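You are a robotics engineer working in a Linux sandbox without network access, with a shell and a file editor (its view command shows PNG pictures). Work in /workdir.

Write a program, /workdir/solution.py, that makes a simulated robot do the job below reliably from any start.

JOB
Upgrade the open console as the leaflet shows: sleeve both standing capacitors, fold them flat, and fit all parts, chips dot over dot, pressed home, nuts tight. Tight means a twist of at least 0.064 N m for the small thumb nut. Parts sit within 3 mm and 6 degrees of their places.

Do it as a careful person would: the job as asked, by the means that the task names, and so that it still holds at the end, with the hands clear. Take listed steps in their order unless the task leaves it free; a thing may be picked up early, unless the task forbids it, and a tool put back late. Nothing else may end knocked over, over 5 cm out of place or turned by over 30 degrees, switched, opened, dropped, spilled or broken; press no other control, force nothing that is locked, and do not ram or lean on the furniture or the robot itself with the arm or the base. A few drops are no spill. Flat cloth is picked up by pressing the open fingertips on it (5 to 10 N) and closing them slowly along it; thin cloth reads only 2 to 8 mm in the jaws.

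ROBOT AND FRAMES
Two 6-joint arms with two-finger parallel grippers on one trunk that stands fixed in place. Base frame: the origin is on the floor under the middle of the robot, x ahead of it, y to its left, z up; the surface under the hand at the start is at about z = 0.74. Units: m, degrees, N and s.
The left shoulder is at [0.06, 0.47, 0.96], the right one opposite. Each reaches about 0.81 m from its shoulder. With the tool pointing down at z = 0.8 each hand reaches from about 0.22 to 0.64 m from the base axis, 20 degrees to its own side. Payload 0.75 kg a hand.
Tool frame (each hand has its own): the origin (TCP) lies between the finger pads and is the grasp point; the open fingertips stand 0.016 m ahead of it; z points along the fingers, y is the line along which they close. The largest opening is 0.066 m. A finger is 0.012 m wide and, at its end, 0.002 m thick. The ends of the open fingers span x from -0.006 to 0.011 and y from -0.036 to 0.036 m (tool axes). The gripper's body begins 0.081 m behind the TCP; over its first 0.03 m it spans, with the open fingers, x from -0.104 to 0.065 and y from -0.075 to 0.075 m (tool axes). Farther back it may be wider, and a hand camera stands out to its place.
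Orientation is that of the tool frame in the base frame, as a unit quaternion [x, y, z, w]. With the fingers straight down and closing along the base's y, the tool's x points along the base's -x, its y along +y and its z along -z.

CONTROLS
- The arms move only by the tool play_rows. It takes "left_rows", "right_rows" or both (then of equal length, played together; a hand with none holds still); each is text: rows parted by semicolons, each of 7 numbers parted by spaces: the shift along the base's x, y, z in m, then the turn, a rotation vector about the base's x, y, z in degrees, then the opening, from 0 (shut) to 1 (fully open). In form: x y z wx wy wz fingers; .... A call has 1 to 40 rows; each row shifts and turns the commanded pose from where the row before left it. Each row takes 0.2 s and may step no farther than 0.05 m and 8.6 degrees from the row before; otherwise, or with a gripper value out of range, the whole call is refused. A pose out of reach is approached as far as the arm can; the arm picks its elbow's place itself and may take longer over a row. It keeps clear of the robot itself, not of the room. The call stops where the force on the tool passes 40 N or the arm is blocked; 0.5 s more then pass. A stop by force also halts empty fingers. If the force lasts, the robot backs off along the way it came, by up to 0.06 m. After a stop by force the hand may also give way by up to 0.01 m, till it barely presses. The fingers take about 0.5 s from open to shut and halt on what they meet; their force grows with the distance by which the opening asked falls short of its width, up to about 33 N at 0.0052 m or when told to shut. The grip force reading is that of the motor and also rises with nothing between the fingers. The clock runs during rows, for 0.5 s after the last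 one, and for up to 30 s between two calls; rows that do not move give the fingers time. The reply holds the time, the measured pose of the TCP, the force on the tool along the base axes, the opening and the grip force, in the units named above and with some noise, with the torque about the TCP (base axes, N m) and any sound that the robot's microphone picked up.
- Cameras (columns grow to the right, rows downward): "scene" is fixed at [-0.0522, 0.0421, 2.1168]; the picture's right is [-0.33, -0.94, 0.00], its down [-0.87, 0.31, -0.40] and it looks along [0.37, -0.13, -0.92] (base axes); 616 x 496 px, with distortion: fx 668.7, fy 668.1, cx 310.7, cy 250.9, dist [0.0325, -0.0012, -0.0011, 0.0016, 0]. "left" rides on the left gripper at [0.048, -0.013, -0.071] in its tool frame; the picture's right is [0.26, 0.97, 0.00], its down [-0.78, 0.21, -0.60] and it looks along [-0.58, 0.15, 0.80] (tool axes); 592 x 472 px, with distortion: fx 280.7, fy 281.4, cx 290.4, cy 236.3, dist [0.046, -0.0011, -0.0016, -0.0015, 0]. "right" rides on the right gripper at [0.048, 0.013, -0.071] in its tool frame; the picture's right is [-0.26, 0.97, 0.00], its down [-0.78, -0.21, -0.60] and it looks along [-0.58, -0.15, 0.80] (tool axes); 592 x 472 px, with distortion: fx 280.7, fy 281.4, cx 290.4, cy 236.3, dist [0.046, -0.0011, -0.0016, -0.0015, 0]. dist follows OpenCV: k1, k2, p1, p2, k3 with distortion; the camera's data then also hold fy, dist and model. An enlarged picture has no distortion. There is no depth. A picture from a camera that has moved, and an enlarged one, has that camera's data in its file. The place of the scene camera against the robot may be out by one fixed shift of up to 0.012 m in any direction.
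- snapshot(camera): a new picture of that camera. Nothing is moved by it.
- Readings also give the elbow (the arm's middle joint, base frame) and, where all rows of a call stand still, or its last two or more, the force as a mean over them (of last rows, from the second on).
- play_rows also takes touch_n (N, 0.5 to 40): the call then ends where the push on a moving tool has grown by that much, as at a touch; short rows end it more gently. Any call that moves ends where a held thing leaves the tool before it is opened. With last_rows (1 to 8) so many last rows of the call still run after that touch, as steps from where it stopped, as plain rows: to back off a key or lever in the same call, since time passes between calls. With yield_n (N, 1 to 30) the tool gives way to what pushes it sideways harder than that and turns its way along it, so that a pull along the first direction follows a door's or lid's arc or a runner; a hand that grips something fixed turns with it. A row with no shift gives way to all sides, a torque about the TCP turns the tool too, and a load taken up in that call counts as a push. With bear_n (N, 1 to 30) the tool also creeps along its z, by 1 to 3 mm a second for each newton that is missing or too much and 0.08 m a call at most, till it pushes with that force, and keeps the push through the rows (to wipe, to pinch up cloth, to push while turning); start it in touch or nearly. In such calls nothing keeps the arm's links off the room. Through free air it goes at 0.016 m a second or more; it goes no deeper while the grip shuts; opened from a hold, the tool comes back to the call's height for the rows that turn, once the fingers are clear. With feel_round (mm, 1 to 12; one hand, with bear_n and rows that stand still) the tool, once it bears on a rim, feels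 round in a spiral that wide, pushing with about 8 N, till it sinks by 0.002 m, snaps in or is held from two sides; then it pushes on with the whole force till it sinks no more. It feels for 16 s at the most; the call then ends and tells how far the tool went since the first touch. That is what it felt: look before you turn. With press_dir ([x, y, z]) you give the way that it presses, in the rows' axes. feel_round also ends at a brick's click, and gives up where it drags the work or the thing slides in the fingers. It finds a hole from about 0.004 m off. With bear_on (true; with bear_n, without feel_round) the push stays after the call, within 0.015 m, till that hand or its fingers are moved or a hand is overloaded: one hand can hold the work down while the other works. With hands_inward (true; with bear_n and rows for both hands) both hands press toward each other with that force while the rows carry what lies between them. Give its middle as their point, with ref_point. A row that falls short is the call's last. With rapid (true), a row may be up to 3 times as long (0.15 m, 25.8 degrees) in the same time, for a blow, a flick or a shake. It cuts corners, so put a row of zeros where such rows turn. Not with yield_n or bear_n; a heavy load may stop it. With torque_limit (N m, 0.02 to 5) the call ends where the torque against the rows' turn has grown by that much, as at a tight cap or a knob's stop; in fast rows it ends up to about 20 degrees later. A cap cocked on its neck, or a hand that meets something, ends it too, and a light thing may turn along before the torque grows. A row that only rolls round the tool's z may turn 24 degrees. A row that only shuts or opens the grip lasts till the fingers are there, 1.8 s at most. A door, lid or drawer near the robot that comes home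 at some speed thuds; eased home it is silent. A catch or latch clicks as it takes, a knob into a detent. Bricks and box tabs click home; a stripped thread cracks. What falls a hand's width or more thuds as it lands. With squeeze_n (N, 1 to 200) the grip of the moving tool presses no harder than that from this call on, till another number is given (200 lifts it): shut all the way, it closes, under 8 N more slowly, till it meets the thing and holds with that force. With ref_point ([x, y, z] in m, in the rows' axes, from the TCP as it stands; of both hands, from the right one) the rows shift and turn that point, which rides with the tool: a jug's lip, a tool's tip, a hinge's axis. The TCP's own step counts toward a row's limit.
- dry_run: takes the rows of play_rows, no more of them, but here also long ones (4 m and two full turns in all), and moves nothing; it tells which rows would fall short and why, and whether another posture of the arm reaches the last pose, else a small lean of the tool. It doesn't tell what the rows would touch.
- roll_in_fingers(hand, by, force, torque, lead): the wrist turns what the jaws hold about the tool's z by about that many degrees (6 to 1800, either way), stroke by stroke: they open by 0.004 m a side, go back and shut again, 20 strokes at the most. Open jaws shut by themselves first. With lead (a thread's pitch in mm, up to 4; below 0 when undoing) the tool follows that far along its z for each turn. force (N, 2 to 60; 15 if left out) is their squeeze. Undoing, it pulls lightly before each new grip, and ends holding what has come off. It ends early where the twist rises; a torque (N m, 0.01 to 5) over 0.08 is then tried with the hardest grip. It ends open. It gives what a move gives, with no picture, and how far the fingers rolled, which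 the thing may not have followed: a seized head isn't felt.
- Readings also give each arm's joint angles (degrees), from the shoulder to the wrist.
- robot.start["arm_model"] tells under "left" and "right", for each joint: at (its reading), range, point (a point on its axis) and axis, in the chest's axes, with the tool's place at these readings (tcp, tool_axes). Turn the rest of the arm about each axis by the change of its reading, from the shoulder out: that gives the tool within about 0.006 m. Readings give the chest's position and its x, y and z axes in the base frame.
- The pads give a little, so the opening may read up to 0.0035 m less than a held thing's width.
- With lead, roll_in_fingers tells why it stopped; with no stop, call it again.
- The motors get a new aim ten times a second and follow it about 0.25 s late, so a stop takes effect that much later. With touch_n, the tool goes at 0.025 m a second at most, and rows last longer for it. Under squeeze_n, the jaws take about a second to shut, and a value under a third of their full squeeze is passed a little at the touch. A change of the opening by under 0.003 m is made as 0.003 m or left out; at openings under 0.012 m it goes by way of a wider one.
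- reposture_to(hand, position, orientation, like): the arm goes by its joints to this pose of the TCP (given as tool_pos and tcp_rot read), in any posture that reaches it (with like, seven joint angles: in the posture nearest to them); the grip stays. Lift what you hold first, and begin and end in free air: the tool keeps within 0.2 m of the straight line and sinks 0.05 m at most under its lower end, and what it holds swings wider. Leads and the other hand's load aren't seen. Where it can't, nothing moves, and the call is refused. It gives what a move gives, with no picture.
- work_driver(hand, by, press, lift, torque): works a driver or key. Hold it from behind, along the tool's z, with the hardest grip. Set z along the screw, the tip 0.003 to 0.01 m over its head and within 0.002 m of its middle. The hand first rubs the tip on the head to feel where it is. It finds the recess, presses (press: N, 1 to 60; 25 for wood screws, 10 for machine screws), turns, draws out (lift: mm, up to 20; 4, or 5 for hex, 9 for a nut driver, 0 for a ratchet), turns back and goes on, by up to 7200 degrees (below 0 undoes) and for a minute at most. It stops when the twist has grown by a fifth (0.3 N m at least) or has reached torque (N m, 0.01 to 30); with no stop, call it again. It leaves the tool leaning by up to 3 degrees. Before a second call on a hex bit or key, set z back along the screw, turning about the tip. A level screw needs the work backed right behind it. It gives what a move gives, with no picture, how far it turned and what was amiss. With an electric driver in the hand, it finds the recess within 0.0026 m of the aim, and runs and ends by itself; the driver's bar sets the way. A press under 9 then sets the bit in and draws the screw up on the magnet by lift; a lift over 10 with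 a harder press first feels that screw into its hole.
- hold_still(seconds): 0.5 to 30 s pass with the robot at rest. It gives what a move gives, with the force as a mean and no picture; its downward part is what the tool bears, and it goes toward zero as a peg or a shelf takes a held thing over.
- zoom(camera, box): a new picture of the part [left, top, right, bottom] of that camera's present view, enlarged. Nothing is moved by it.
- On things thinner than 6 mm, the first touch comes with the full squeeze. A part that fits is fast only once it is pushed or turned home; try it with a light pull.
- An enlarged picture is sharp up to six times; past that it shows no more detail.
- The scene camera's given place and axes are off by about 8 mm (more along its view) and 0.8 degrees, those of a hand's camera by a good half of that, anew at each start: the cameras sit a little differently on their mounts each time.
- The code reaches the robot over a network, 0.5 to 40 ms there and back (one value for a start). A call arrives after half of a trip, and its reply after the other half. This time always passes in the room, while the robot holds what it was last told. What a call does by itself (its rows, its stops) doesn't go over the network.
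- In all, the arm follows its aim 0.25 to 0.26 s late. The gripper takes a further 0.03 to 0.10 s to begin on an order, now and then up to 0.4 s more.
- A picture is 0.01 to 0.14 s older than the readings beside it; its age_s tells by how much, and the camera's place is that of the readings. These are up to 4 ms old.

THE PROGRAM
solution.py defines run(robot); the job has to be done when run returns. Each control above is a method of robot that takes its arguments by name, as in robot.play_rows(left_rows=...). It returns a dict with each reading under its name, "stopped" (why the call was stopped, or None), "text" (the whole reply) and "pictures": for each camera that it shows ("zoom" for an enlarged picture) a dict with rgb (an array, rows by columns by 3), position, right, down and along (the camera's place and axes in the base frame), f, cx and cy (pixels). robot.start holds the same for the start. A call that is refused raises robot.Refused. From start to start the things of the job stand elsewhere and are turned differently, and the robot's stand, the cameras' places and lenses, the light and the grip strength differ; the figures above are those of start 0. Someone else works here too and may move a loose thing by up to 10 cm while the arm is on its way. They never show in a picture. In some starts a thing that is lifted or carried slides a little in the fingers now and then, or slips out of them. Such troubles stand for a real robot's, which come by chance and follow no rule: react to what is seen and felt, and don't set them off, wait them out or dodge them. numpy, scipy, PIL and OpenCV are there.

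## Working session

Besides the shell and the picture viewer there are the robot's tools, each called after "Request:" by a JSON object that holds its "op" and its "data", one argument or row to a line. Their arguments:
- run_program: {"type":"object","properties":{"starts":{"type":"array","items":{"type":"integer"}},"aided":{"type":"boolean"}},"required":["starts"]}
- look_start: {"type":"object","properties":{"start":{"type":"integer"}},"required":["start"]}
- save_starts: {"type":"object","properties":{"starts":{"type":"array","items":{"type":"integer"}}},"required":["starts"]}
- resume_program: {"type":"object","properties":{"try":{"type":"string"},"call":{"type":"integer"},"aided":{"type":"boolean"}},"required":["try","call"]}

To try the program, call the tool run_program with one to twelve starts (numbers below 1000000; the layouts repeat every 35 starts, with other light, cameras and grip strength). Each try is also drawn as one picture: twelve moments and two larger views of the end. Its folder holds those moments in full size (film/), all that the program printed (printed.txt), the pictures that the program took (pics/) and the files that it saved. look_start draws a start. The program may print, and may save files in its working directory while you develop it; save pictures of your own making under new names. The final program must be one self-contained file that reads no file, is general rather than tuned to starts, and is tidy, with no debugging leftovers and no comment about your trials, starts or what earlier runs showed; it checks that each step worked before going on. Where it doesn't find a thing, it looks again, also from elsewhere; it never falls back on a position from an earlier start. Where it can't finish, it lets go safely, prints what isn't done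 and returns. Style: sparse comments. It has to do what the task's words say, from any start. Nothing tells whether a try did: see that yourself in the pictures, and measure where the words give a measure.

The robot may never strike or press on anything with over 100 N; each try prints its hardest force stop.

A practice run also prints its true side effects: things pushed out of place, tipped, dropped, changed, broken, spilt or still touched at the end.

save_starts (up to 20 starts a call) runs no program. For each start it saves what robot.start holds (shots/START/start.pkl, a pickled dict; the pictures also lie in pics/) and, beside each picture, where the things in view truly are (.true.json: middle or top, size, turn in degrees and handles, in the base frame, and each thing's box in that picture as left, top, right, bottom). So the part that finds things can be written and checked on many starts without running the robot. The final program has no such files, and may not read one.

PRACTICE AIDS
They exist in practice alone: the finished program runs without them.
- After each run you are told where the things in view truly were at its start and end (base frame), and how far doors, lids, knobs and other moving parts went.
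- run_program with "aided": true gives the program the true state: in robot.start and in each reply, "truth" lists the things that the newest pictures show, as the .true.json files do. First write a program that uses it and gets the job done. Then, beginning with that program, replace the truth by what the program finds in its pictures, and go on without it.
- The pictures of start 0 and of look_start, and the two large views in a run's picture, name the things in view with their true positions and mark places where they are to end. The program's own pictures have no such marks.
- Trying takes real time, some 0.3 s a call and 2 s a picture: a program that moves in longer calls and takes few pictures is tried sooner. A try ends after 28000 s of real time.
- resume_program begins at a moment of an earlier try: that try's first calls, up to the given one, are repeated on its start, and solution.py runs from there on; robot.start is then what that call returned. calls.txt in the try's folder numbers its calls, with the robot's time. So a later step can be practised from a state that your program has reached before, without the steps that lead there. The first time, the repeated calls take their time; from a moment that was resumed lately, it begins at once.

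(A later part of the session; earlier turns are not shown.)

View /workdir/tmp/m.png

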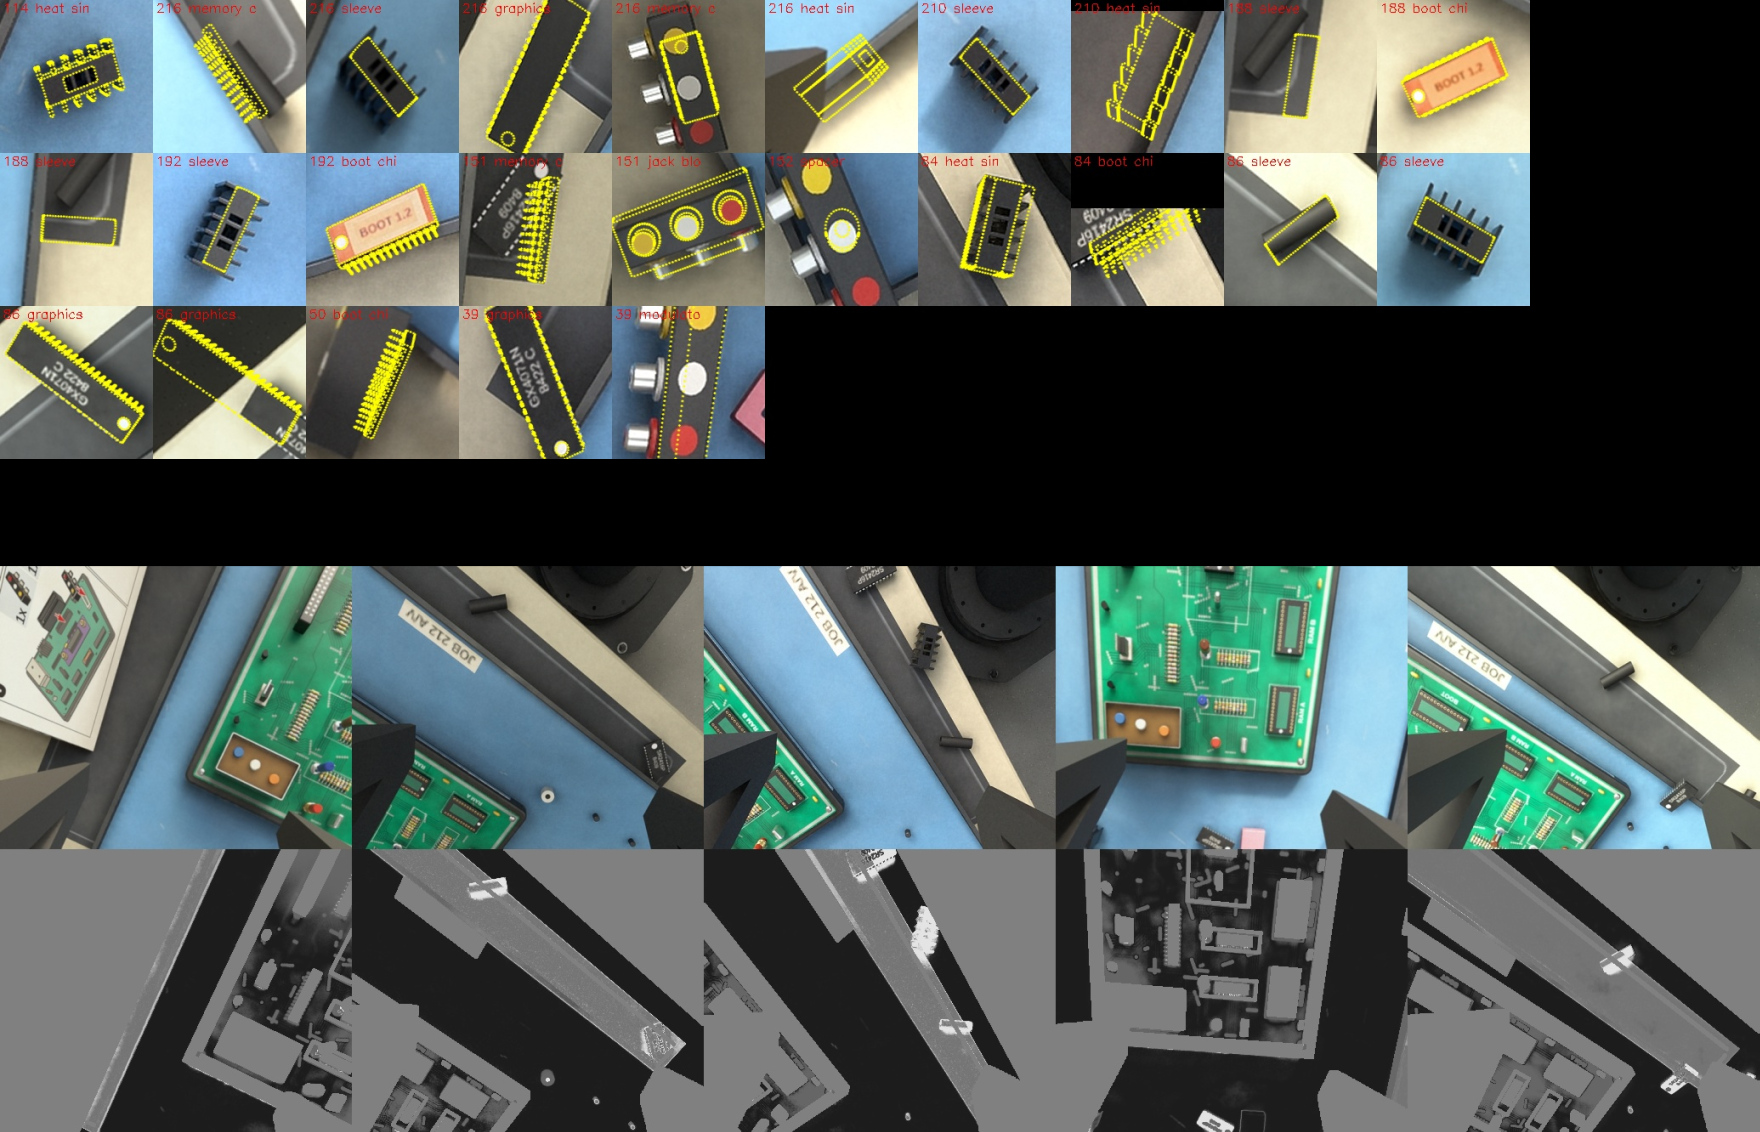

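```bash
cd /workdir; wc -l src/*.py dev/exp4.py; ls runs | tail -15
```

```text
    78 src/a_base.py
   364 src/b_shape.py
    39 src/c_hand.py
   222 src/c_models.py
   311 src/d_arm.py
   134 src/e_room.py
   179 src/f_bench.py
   239 src/g_paint.py
    43 src/g_sight.py
   123 src/h_plan.py
   202 src/i_hands.py
   108 dev/exp4.py
  2042 total
010_start223
010_start78
010_start83
011_start113
011_start114
011_start151
011_start152
011_start188
011_start192
011_start210
011_start216
011_start39
011_start50
011_start84
011_start86
```

```bash
cd /workdir; cat src/a_base.py src/b_shape.py
```

```text
import functools
import itertools
import re

import cv2
import numpy as np
from scipy.optimize import linear_sum_assignment, linprog
from scipy.spatial.transform import Rotation
import spy  #dev

cv2.setNumThreads(1)

# Lengths are in millimetres and angles in radians; only the robot's controls use metres and degrees.
DEG = np.pi / 180
EX, EY, EZ = np.eye(3)


def rot(axis, angle=1.0):
    return cv2.Rodrigues(np.asarray(axis, float) * angle)[0]


def rotvec(R):
    return Rotation.from_matrix(R).as_rotvec()


def pose(R=None, p=(0, 0, 0)):
    M = np.eye(4)
    M[:3, 3] = p
    if R is not None:
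        M[:3, :3] = R
    return M


def shift(*p):
    return pose(None, np.ravel(p))


def inv(M):
    return pose(M[:3, :3].T, -M[:3, :3].T @ M[:3, 3])


def apply(M, P):
    return np.asarray(P) @ M[:3, :3].T + M[:3, 3]


def twist(x):
    return pose(rot(x[3:]), x[:3])


def untwist(M):
    return np.r_[M[:3, 3], rotvec(M[:3, :3])]


def norm(v):
    return np.linalg.norm(v, axis=-1)


def unit(v):
    return v / (norm(v)[..., None] + 1e-12)


def angle(a, b):
    return np.arccos(np.clip(np.sum(unit(a) * unit(b), -1), -1, 1))


def swing(a, b):
    """The shortest turn that takes direction a to direction b."""
    return rot(unit(np.cross(a, b)), angle(a, b))


def apart(A, B):
    d = untwist(inv(A) @ B)
    return norm(d[:3]), norm(d[3:])


def blend(A, B, s):
    turn = rot(rotvec(B[:3, :3] @ A[:3, :3].T), s)
    return pose(turn @ A[:3, :3], A[:3, 3] + s * (B[:3, 3] - A[:3, 3]))
from a_base import *


# ---------------------------------------------------------------- shapes and pictures

def corners(lo, hi):
    return np.array([[x, y, z] for x in (lo[0], hi[0]) for y in (lo[1], hi[1]) for z in (lo[2], hi[2])], float)


def lattice(lo, hi, step):
    """Points on the faces of a box."""
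    axes = [np.linspace(a, b, int(np.ceil((b - a) / step)) + 1) for a, b in zip(lo, hi)]
    P = np.stack(np.meshgrid(*axes), -1).reshape(-1, 3)
    return P[np.any((P <= np.array(lo) + 1e-6) | (P >= np.array(hi) - 1e-6), 1)]


class Piece:
    """A box or a cylinder; with no thickness along its axis, a marking on a face.

    tone is +1 where it is brighter than what lies round it, -1 where darker and 0 where either.
    """

    def __init__(self, lo, hi, tone=0, paint=None, axis=2, round_=False, facing=1, weight=1.0, corner=0.0):
        self.lo, self.hi = np.array(lo, float), np.array(hi, float)
        self.tone, self.paint, self.axis, self.round = tone, paint, axis, round_
        self.facing, self.weight, self.corner = facing, weight, corner
        self.flat, self.middle = self.hi[axis] - self.lo[axis] < 1e-6, (self.lo + self.hi) / 2
        self.points = corners(self.lo, self.hi)
        if round_:
            square = (self.points - self.middle) * np.where(np.arange(3) != axis, 0.5 ** 0.5, 1)
            self.points = np.concatenate([square @ rot(np.eye(3)[axis], k * 22.5 * DEG) for k in range(4)]) + self.middle

    def skin(self):
        P = lattice(self.lo, self.hi, 3) - self.middle
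        if self.round:
            across = np.arange(3) != self.axis
            P[:, across] *= np.minimum((self.hi - self.middle)[across] / (norm(P[:, across])[:, None] + 1e-9), 1)
        return P + self.middle

    def placed(self, M, weight):
        """A copy, moved by a pose that keeps its sides about parallel to the axes."""
        R = np.round(M[:3, :3])
        middle, half = apply(M, self.middle), np.abs(R) @ (self.hi - self.lo) / 2
        axis = int(np.argmax(np.abs(R[:, self.axis])))
        return Piece(middle - half, middle + half, self.tone, self.paint, axis, self.round,
                     self.facing * int(R[axis, self.axis]), self.weight * weight, self.corner)


def box(x, y, z, *args, **kw):
    spans = [s if np.ndim(s) else (-s / 2, s / 2) for s in (x, y, z)]
    return Piece([s[0] for s in spans], [s[1] for s in spans], *args, **kw)


def span(middle, size):
    return middle - size / 2, middle + size / 2


def rod(a, b, diameter, ends, *args, axis=2, **kw):
    spans = [span(a, diameter), span(b, diameter)]
    spans.insert(axis, ends if np.ndim(ends) else (ends, ends))
    return box(*spans, *args, axis=axis, round_=True, **kw)


class Shape:
    """Points along the edges of a set of pieces, and which of them an eye sees."""

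    def __init__(self, pieces, step=1.5):
        self.pieces, self.step = pieces, step
        rows = []
        for k, p in enumerate(pieces):
            if p.weight:
                rows += [np.r_[row, k] for row in (self._rims(p) if p.round else self._borders(p))]
        rows = np.array(rows)
        self.point, self.along, self.face_a, self.face_b = (rows[:, i:i + 3] for i in (0, 3, 6, 9))
        self.owner = rows[:, 12].astype(int)
        self.tone = np.array([p.tone for p in pieces])
        self.weight = np.array([p.weight for p in pieces])
        self.flat = np.array([p.flat for p in pieces])
        self.size = np.array([np.sort(p.hi - p.lo)[1] for p in pieces])
        self.solids = [p for p, size in zip(pieces, self.size) if size > 1.9 and not p.flat]
        self.lo = np.min([p.lo for p in pieces], 0)
        self.hi = np.max([p.hi for p in pieces], 0)

    def _borders(self, p):
        E = np.eye(3)
        for i in range(3):
            j, k = (i + 1) % 3, (i + 2) % 3
            if j == p.axis:
                j, k = k, j
            margin = p.corner if i != p.axis else 0
            length = p.hi[i] - p.lo[i] - 2 * margin
            if length < 0.5:
                continue
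            n = int(np.clip(length / self.step, 1, 40))
            for sj in (-1, 1):
                for sk in ((p.facing,) if p.flat else (-1, 1)):
                    at = p.middle + (sj * E[j] + sk * E[k]) * (p.hi - p.lo) / 2
                    if i == p.axis:
                        at -= (sj * E[j] + sk * E[k]) * p.corner * 0.2
                    for s in (np.arange(n) + 0.5) / n - 0.5:
                        yield np.r_[at + s * length * E[i], E[i], sk * E[k], sj * E[j]]

    def _rims(self, p):
        E = np.eye(3)
        i, j, k = p.axis, (p.axis + 1) % 3, (p.axis + 2) % 3
        radius = (p.hi[j] - p.lo[j]) / 2
        n = 4 * int(np.clip(np.ceil(1.6 * radius / self.step), 1, 10))
        for si in ((p.facing,) if p.flat else (-1, 1)):
            for a in (np.arange(n) + 0.5) * 2 * np.pi / n:
                out = np.cos(a) * E[j] + np.sin(a) * E[k]
                at = p.middle + si * E[i] * (p.hi - p.lo) / 2 + radius * out
                yield np.r_[at, np.cross(E[i], out), si * E[i], out]

    def hides(self, eye, points, margin=0.0):
        """Which of the points lie behind a solid piece, seen from the eye."""
        hidden = np.zeros(len(points), bool)
        ray = eye - points
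        ray[np.abs(ray) < 1e-6] = 1e-6
        start = 0.25 / norm(ray)
        for p in self.solids:
            grow = margin - 0.04
            a, b = (p.lo - grow - points) / ray, (p.hi + grow - points) / ray
            near, far = np.minimum(a, b), np.maximum(a, b)
            enter = np.maximum(np.maximum(near[:, 0], near[:, 1]), np.maximum(near[:, 2], start))
            leave = np.minimum(np.minimum(far[:, 0], far[:, 1]), np.minimum(far[:, 2], 1))
            hit = enter < leave
            if p.round and hit.any():
                across = [i for i in range(3) if i != p.axis]
                o, d = (points[hit] - p.middle)[:, across], ray[hit][:, across]
                t = np.clip(-np.sum(o * d, 1) / np.sum(d * d, 1), enter[hit], leave[hit])
                hit[hit] = norm(o + t[:, None] * d) < (p.hi - p.lo)[across[0]] / 2 + grow
            hidden |= hit
        return hidden

    def edges(self, eye, keep=None):
        """Seen edge points: place, direction, way out of the piece, tone, weight, size and piece."""
        ray = unit(eye - self.point)
        a, b = np.sum(ray * self.face_a, 1), np.sum(ray * self.face_b, 1)
        flat = self.flat[self.owner]
        seen = np.where(flat, a > 0.2, np.maximum(a, b) > 0.02)
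        crease = ~flat & (np.minimum(a, b) > 0.02)
        out = np.where((flat | (a > b))[:, None], self.face_b, self.face_a)
        parts = [(self.point[seen], self.along[seen], out[seen], crease[seen], self.owner[seen])]
        for k, p in enumerate(self.pieces):
            if p.round and not p.flat and p.weight:
                axis, middle = np.eye(3)[p.axis], p.middle
                length, radius = (p.hi - p.lo) @ axis, (p.hi - p.lo)[p.axis - 1] / 2
                to_eye = (eye - middle) * (1 - axis)
                c = radius / (norm(to_eye) + 1e-9)
                if c < 0.9:
                    n = max(1, int(length / self.step))
                    run = ((np.arange(n) + 0.5) / n - 0.5)[:, None] * length * axis + middle
                    for side in (-1, 1):
                        o = c * unit(to_eye) + side * np.sqrt(1 - c * c) * np.cross(axis, unit(to_eye))
                        parts.append((run + radius * o, np.tile(axis, (n, 1)), np.tile(o, (n, 1)),
                                      np.zeros(n, bool), np.full(n, k)))
        P, along, out, crease, owner = (np.concatenate(c) for c in zip(*parts))
        use = np.arange(len(P)) if keep is None else np.flatnonzero(keep(P))
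        use = use[~self.hides(eye, P[use])]
        crease, owner = crease[use], owner[use]
        return (P[use], along[use], out[use], np.where(crease, 0, self.tone[owner]),
                self.weight[owner] * np.where(crease, 0.35, 1), self.size[owner], owner)


class View:
    """A picture without distortion, with the camera's pose and a mask of what is in the way."""

    def __init__(self, picture, camera):
        self.rgb = np.asarray(picture['rgb'])
        self.f, self.middle = picture['f'], np.array([picture['cx'], picture['cy']])
        self.camera = camera
        self.blocked = np.zeros(self.rgb.shape[:2], np.uint8)
        self._soft = {}

    def soft(self, sigma):
        sigma = 2 ** (round(2 * np.log2(max(sigma, 0.7))) / 2)
        if sigma not in self._soft:
            self._soft[sigma] = cv2.GaussianBlur(self.rgb.astype(np.float32), (0, 0), sigma)
        return self._soft[sigma]

    def shrunk(self, share):
        rgb = cv2.resize(self.rgb, None, fx=share, fy=share, interpolation=cv2.INTER_AREA)
        cx, cy = (self.middle + 0.5) * share - 0.5
        small = View({'rgb': rgb, 'f': self.f * share, 'cx': cx, 'cy': cy}, self.camera)
        small.blocked = cv2.resize(self.blocked, rgb.shape[1::-1], interpolation=cv2.INTER_NEAREST)
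        return small

    def pixel(self, c):
        return c[..., :2] / np.maximum(c[..., 2:], 1.0) * self.f + self.middle

    def project(self, P):
        return self.pixel(apply(inv(self.camera), P))

    def rays(self, u):
        flat = (np.asarray(u, float) - self.middle) / self.f
        return np.concatenate([flat, np.ones_like(flat[..., :1])], -1) @ self.camera[:3, :3].T

    def on_level(self, u, z):
        d, eye = self.rays(u), self.camera[:3, 3]
        return eye + d * (z - eye[2]) / np.minimum(d[..., 2:], -0.05)

    def fill(self, canvas, M, points, value, corner=(0, 0)):
        """Paints the outline of a convex body onto a canvas that starts at the given pixel."""
        c = (apply(M, points) - self.camera[:3, 3]) @ self.camera[:3, :3]
        if c[:, 2].min() < 10:
            a, b = c[c[:, 2] >= 10][:, None], c[c[:, 2] < 10]
            c = np.r_[a[:, 0], (a + (b - a) * (a[..., 2:] - 10) / (a - b)[..., 2:]).reshape(-1, 3)]
        if len(c):
            u = np.round(8 * (self.pixel(c) - corner)).astype(np.int32)
            cv2.fillConvexPoly(canvas, cv2.convexHull(u), value, cv2.LINE_8, 3)

    def free(self, u, border=3):
        h, w = self.blocked.shape
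        x, y = u[..., 0], u[..., 1]
        inside = (x > border) & (x < w - 1 - border) & (y > border) & (y < h - 1 - border)
        return inside & (self.blocked[np.clip(y, 0, h - 1).astype(int), np.clip(x, 0, w - 1).astype(int)] == 0)


def sample(image, u):
    u = u.astype(np.float32)
    return cv2.remap(image, u[..., 0], u[..., 1], cv2.INTER_LINEAR, borderMode=cv2.BORDER_REPLICATE)


def project_edges(view, local, P, along, out):
    """Pixels of edge points and their outward normals in the picture; local is the shape's pose in the camera."""
    c = apply(local, P)
    u = view.pixel(c)
    t = unit(view.pixel(c + 0.1 * along @ local[:3, :3].T) - u)
    n = np.c_[t[:, 1], -t[:, 0]]
    n *= np.where(np.sum((view.pixel(c + 0.1 * out @ local[:3, :3].T) - u) * n, 1) < 0, -1, 1)[:, None]
    return c, u, n


def find_steps(view, u, n, tone, stride, reach=6):
    """Offsets along n, in pixels, and strengths of the three clearest steps in colour near each point."""
    d = np.arange(-reach - 2, reach + 3) * stride
    line = u[:, None] + d[None, :, None] * n[:, None]
    aside = 1.3 * stride * np.c_[n[:, 1], -n[:, 0]][:, None]
    image = view.soft(0.7 * stride)
    v = (sample(image, line) + sample(image, line + aside) + sample(image, line - aside)) / 3
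    g = v[:, :-2] - v[:, 2:]
    size = np.sqrt(np.mean(g * g, 2))
    mean = (v[:, :-2] + v[:, 2:]) / 2
    contrast = np.sqrt(np.mean((g / (0.7 * mean + 0.3 * mean.mean(2, keepdims=True) + 14)) ** 2, 2))[:, 1:-1]
    contrast *= np.where(g[:, 1:-1].sum(2) * tone[:, None] < 0, 0.2, 1)
    a, b, c = size[:, :-2], size[:, 1:-1], size[:, 2:]
    strength = np.where((b >= a) & (b > c), contrast ** 2 / (contrast ** 2 + 0.09 ** 2), 0)
    offset = d[2:-2] + stride * 0.5 * (a - c) / np.minimum(a - 2 * b + c, -1e-6)
    rank = np.argsort(-strength * (1 + contrast), 1)[:, :3]
    return np.take_along_axis(offset, rank, 1), np.take_along_axis(strength, rank, 1)


class Fit:
    def __init__(self, M, score=0.0, seen=0.0, info=None):
        self.pose, self.score, self.seen = M, score, seen
        self.info = np.zeros((6, 6)) if info is None else info


def stiffness(mm, degrees):
    """Information matrix of a pose that is known to so many mm and degrees."""
    return np.diag(1 / np.r_[np.broadcast_to(mm, 3), np.broadcast_to(degrees, 3) * DEG] ** 2)


def fit_edges(shape, view, M, reach, prior=None, anchor=None, finest=1.0, screens=()):
    """Moves the pose M until the shape's edges lie on the picture's, searching within reach pixels at first.

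    prior (in the shape's axes) holds the pose near anchor. screens are (shape, pose) that may hide it.
    """
    anchor = M if anchor is None else anchor
    prior = stiffness(30, 30) if prior is None else prior
    to_camera = inv(view.camera)
    strides = [max(reach / 6, finest)]
    while strides[-1] > finest:
        strides.append(max(strides[-1] / 1.8, finest))
    result = Fit(M)
    for stride in [strides[0]] + strides + [finest]:
        local = to_camera @ M
        P, along, out, tone, weight, size, owner = shape.edges(
            inv(local)[:3, 3], lambda P: view.free(view.pixel(apply(local, P))))
        c, u, n = project_edges(view, local, P, along, out)
        use = size * view.f / c[:, 2] > (2.5 * stride if stride > finest else 1.0)
        for other, place in screens:
            use &= ~other.hides(apply(inv(place), view.camera[:3, 3]), apply(inv(place) @ M, P), 0.5)
        if use.sum() < 8:
            return Fit(M)
        P, tone, weight, c, u, n, owner = (v[use] for v in (P, tone, weight, c, u, n, owner))
        offset, strength = find_steps(view, u, n, tone, stride)
        pull = np.c_[n, -np.sum(n * c[:, :2], 1) / c[:, 2]] * view.f / c[:, 2:] @ local[:3, :3]
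        J = np.c_[pull, np.cross(P, pull)]
        off_anchor, x = untwist(inv(anchor) @ M), np.zeros(6)
        for sigma in np.array([3.5, 2.5, 1.7, 1.2, 0.9]) * stride:
            w = strength * np.exp(-0.5 * ((offset - (J @ x)[:, None]) / sigma) ** 2)
            total = w.sum(1) + 1e-9
            trust = weight * total / (total + 0.15) / (3 * stride) ** 2
            info = J.T * trust @ J
            x = np.linalg.solve(info + prior, J.T @ (trust * np.sum(w * offset, 1) / total) - prior @ off_anchor)
        M = M @ twist(x)
        support = np.max(strength * np.exp(-0.5 * ((offset - (J @ x)[:, None]) / (1.2 * stride)) ** 2), 1)
        result = Fit(M, weight @ support / weight.sum(), weight.sum(), info)
    return result


class Matcher:
    """Slides outlines over a coarse map of a picture's steps in colour."""

    WAYS = 16

    def __init__(self, view, stride, pad=60):
        self.view, self.stride = view, max(stride, 1.0)
        h, w = view.blocked.shape
        grid = np.stack(np.meshgrid(np.arange(w / self.stride), np.arange(h / self.stride)), -1) * self.stride
        image = sample(view.soft(0.6 * self.stride), grid)
        mean = cv2.blur(image, (3, 3))
        scale = 0.7 * mean + 0.3 * mean.mean(2, keepdims=True) + 14
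        gx, gy = (cv2.Sobel(image, cv2.CV_32F, *d, ksize=3, scale=0.25) / scale for d in ((1, 0), (0, 1)))
        xx, xy, yy = np.mean(gx * gx, 2), np.mean(gx * gy, 2), np.mean(gy * gy, 2)
        free, total, (dx, dy) = view.free(grid), xx + yy + 1e-9, (gx.sum(2), gy.sum(2))
        self.pad, (h, w) = pad, free.shape
        self.maps = np.full((3, self.WAYS, h + 2 * pad, w + 2 * pad), 0.2, np.float32)
        inner = self.maps[..., pad:pad + h, pad:pad + w]
        for k in range(self.WAYS // 2):
            c, s = float(np.cos(2 * np.pi * k / self.WAYS)), float(np.sin(2 * np.pi * k / self.WAYS))
            square = c * c * xx + 2 * c * s * xy + s * s * yy
            step = np.where(free, square / (square + 0.1 ** 2) * np.square(square / total), 0.25)
            weak, falls = np.where(free, 0.2 * step, step), c * dx + s * dy < 0
            for tone, seen in enumerate((np.where(falls, weak, step), step, np.where(falls, step, weak))):
                inner[tone, k] = inner[2 - tone, k + self.WAYS // 2] = seen

    def way(self, n):
        return np.round(np.arctan2(n[..., 1], n[..., 0]) / (2 * np.pi) * self.WAYS).astype(int) % self.WAYS

    def support(self, u, n, tone):
        at = np.clip(np.round(u / self.stride).astype(int) + self.pad, 0, np.array(self.maps.shape[:1:-1]) - 1)
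        return self.maps[tone + 1, self.way(n), at[..., 1], at[..., 0]]

    def match(self, shape, M, radius, level=True):
        """The best place for the shape within radius of M, and its score; level keeps its height."""
        view = self.view
        local = inv(view.camera) @ M
        P, along, out, tone, weight, size, _ = shape.edges(inv(local)[:3, 3])
        c, u, n = project_edges(view, local, P, along, out)
        middle = apply(M, (shape.lo + shape.hi) / 2)
        depth = max(apply(inv(view.camera), middle)[2], 10)
        use = size * view.f / depth > 1.5 * self.stride
        r = int(np.clip(radius * view.f / depth / self.stride, 1, self.pad // 2 - 1))
        if use.sum() < 6:
            return 0.0, M
        h, w = self.maps.shape[2:]
        at = np.clip(np.round(u[use] / self.stride).astype(int) + self.pad, r, [w - 1 - r, h - 1 - r])
        first = (((tone[use] + 1) * self.WAYS + self.way(n[use])) * h + at[:, 1]) * w + at[:, 0]
        dy, dx = np.mgrid[-r:r + 1, -r:r + 1].reshape(2, -1)
        score = weight[use] @ self.maps.ravel()[first[:, None] + dy * w + dx] / weight[use].sum()
        k = np.argmax(score * (1 - 0.1 * (dx * dx + dy * dy) / r ** 2))
        u = view.project(middle) + self.stride * np.array([dx[k], dy[k]])
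        there = view.on_level(u, middle[2]) if level else view.camera[:3, 3] + depth * view.rays(u)
        return score[k], shift(there - middle) @ M


def track(shape, view, M, radius, prior, turns=(0,), screens=(), level=True, grain=0.8):
    """Finds a shape that lies within radius of M, turned about the vertical by about one of the given angles."""
    middle = apply(M, (shape.lo + shape.hi) / 2)
    matcher = Matcher(view, max(grain, radius / 25) * view.f / max(apply(inv(view.camera), middle)[2], 50))
    found = [matcher.match(shape, shift(middle) @ pose(rot(EZ, t * DEG)) @ shift(-middle) @ M, radius, level) for t in turns]
    return fit_edges(shape, view, max(found, key=lambda f: f[0])[1], 2.5 * matcher.stride, prior, screens=screens)
```

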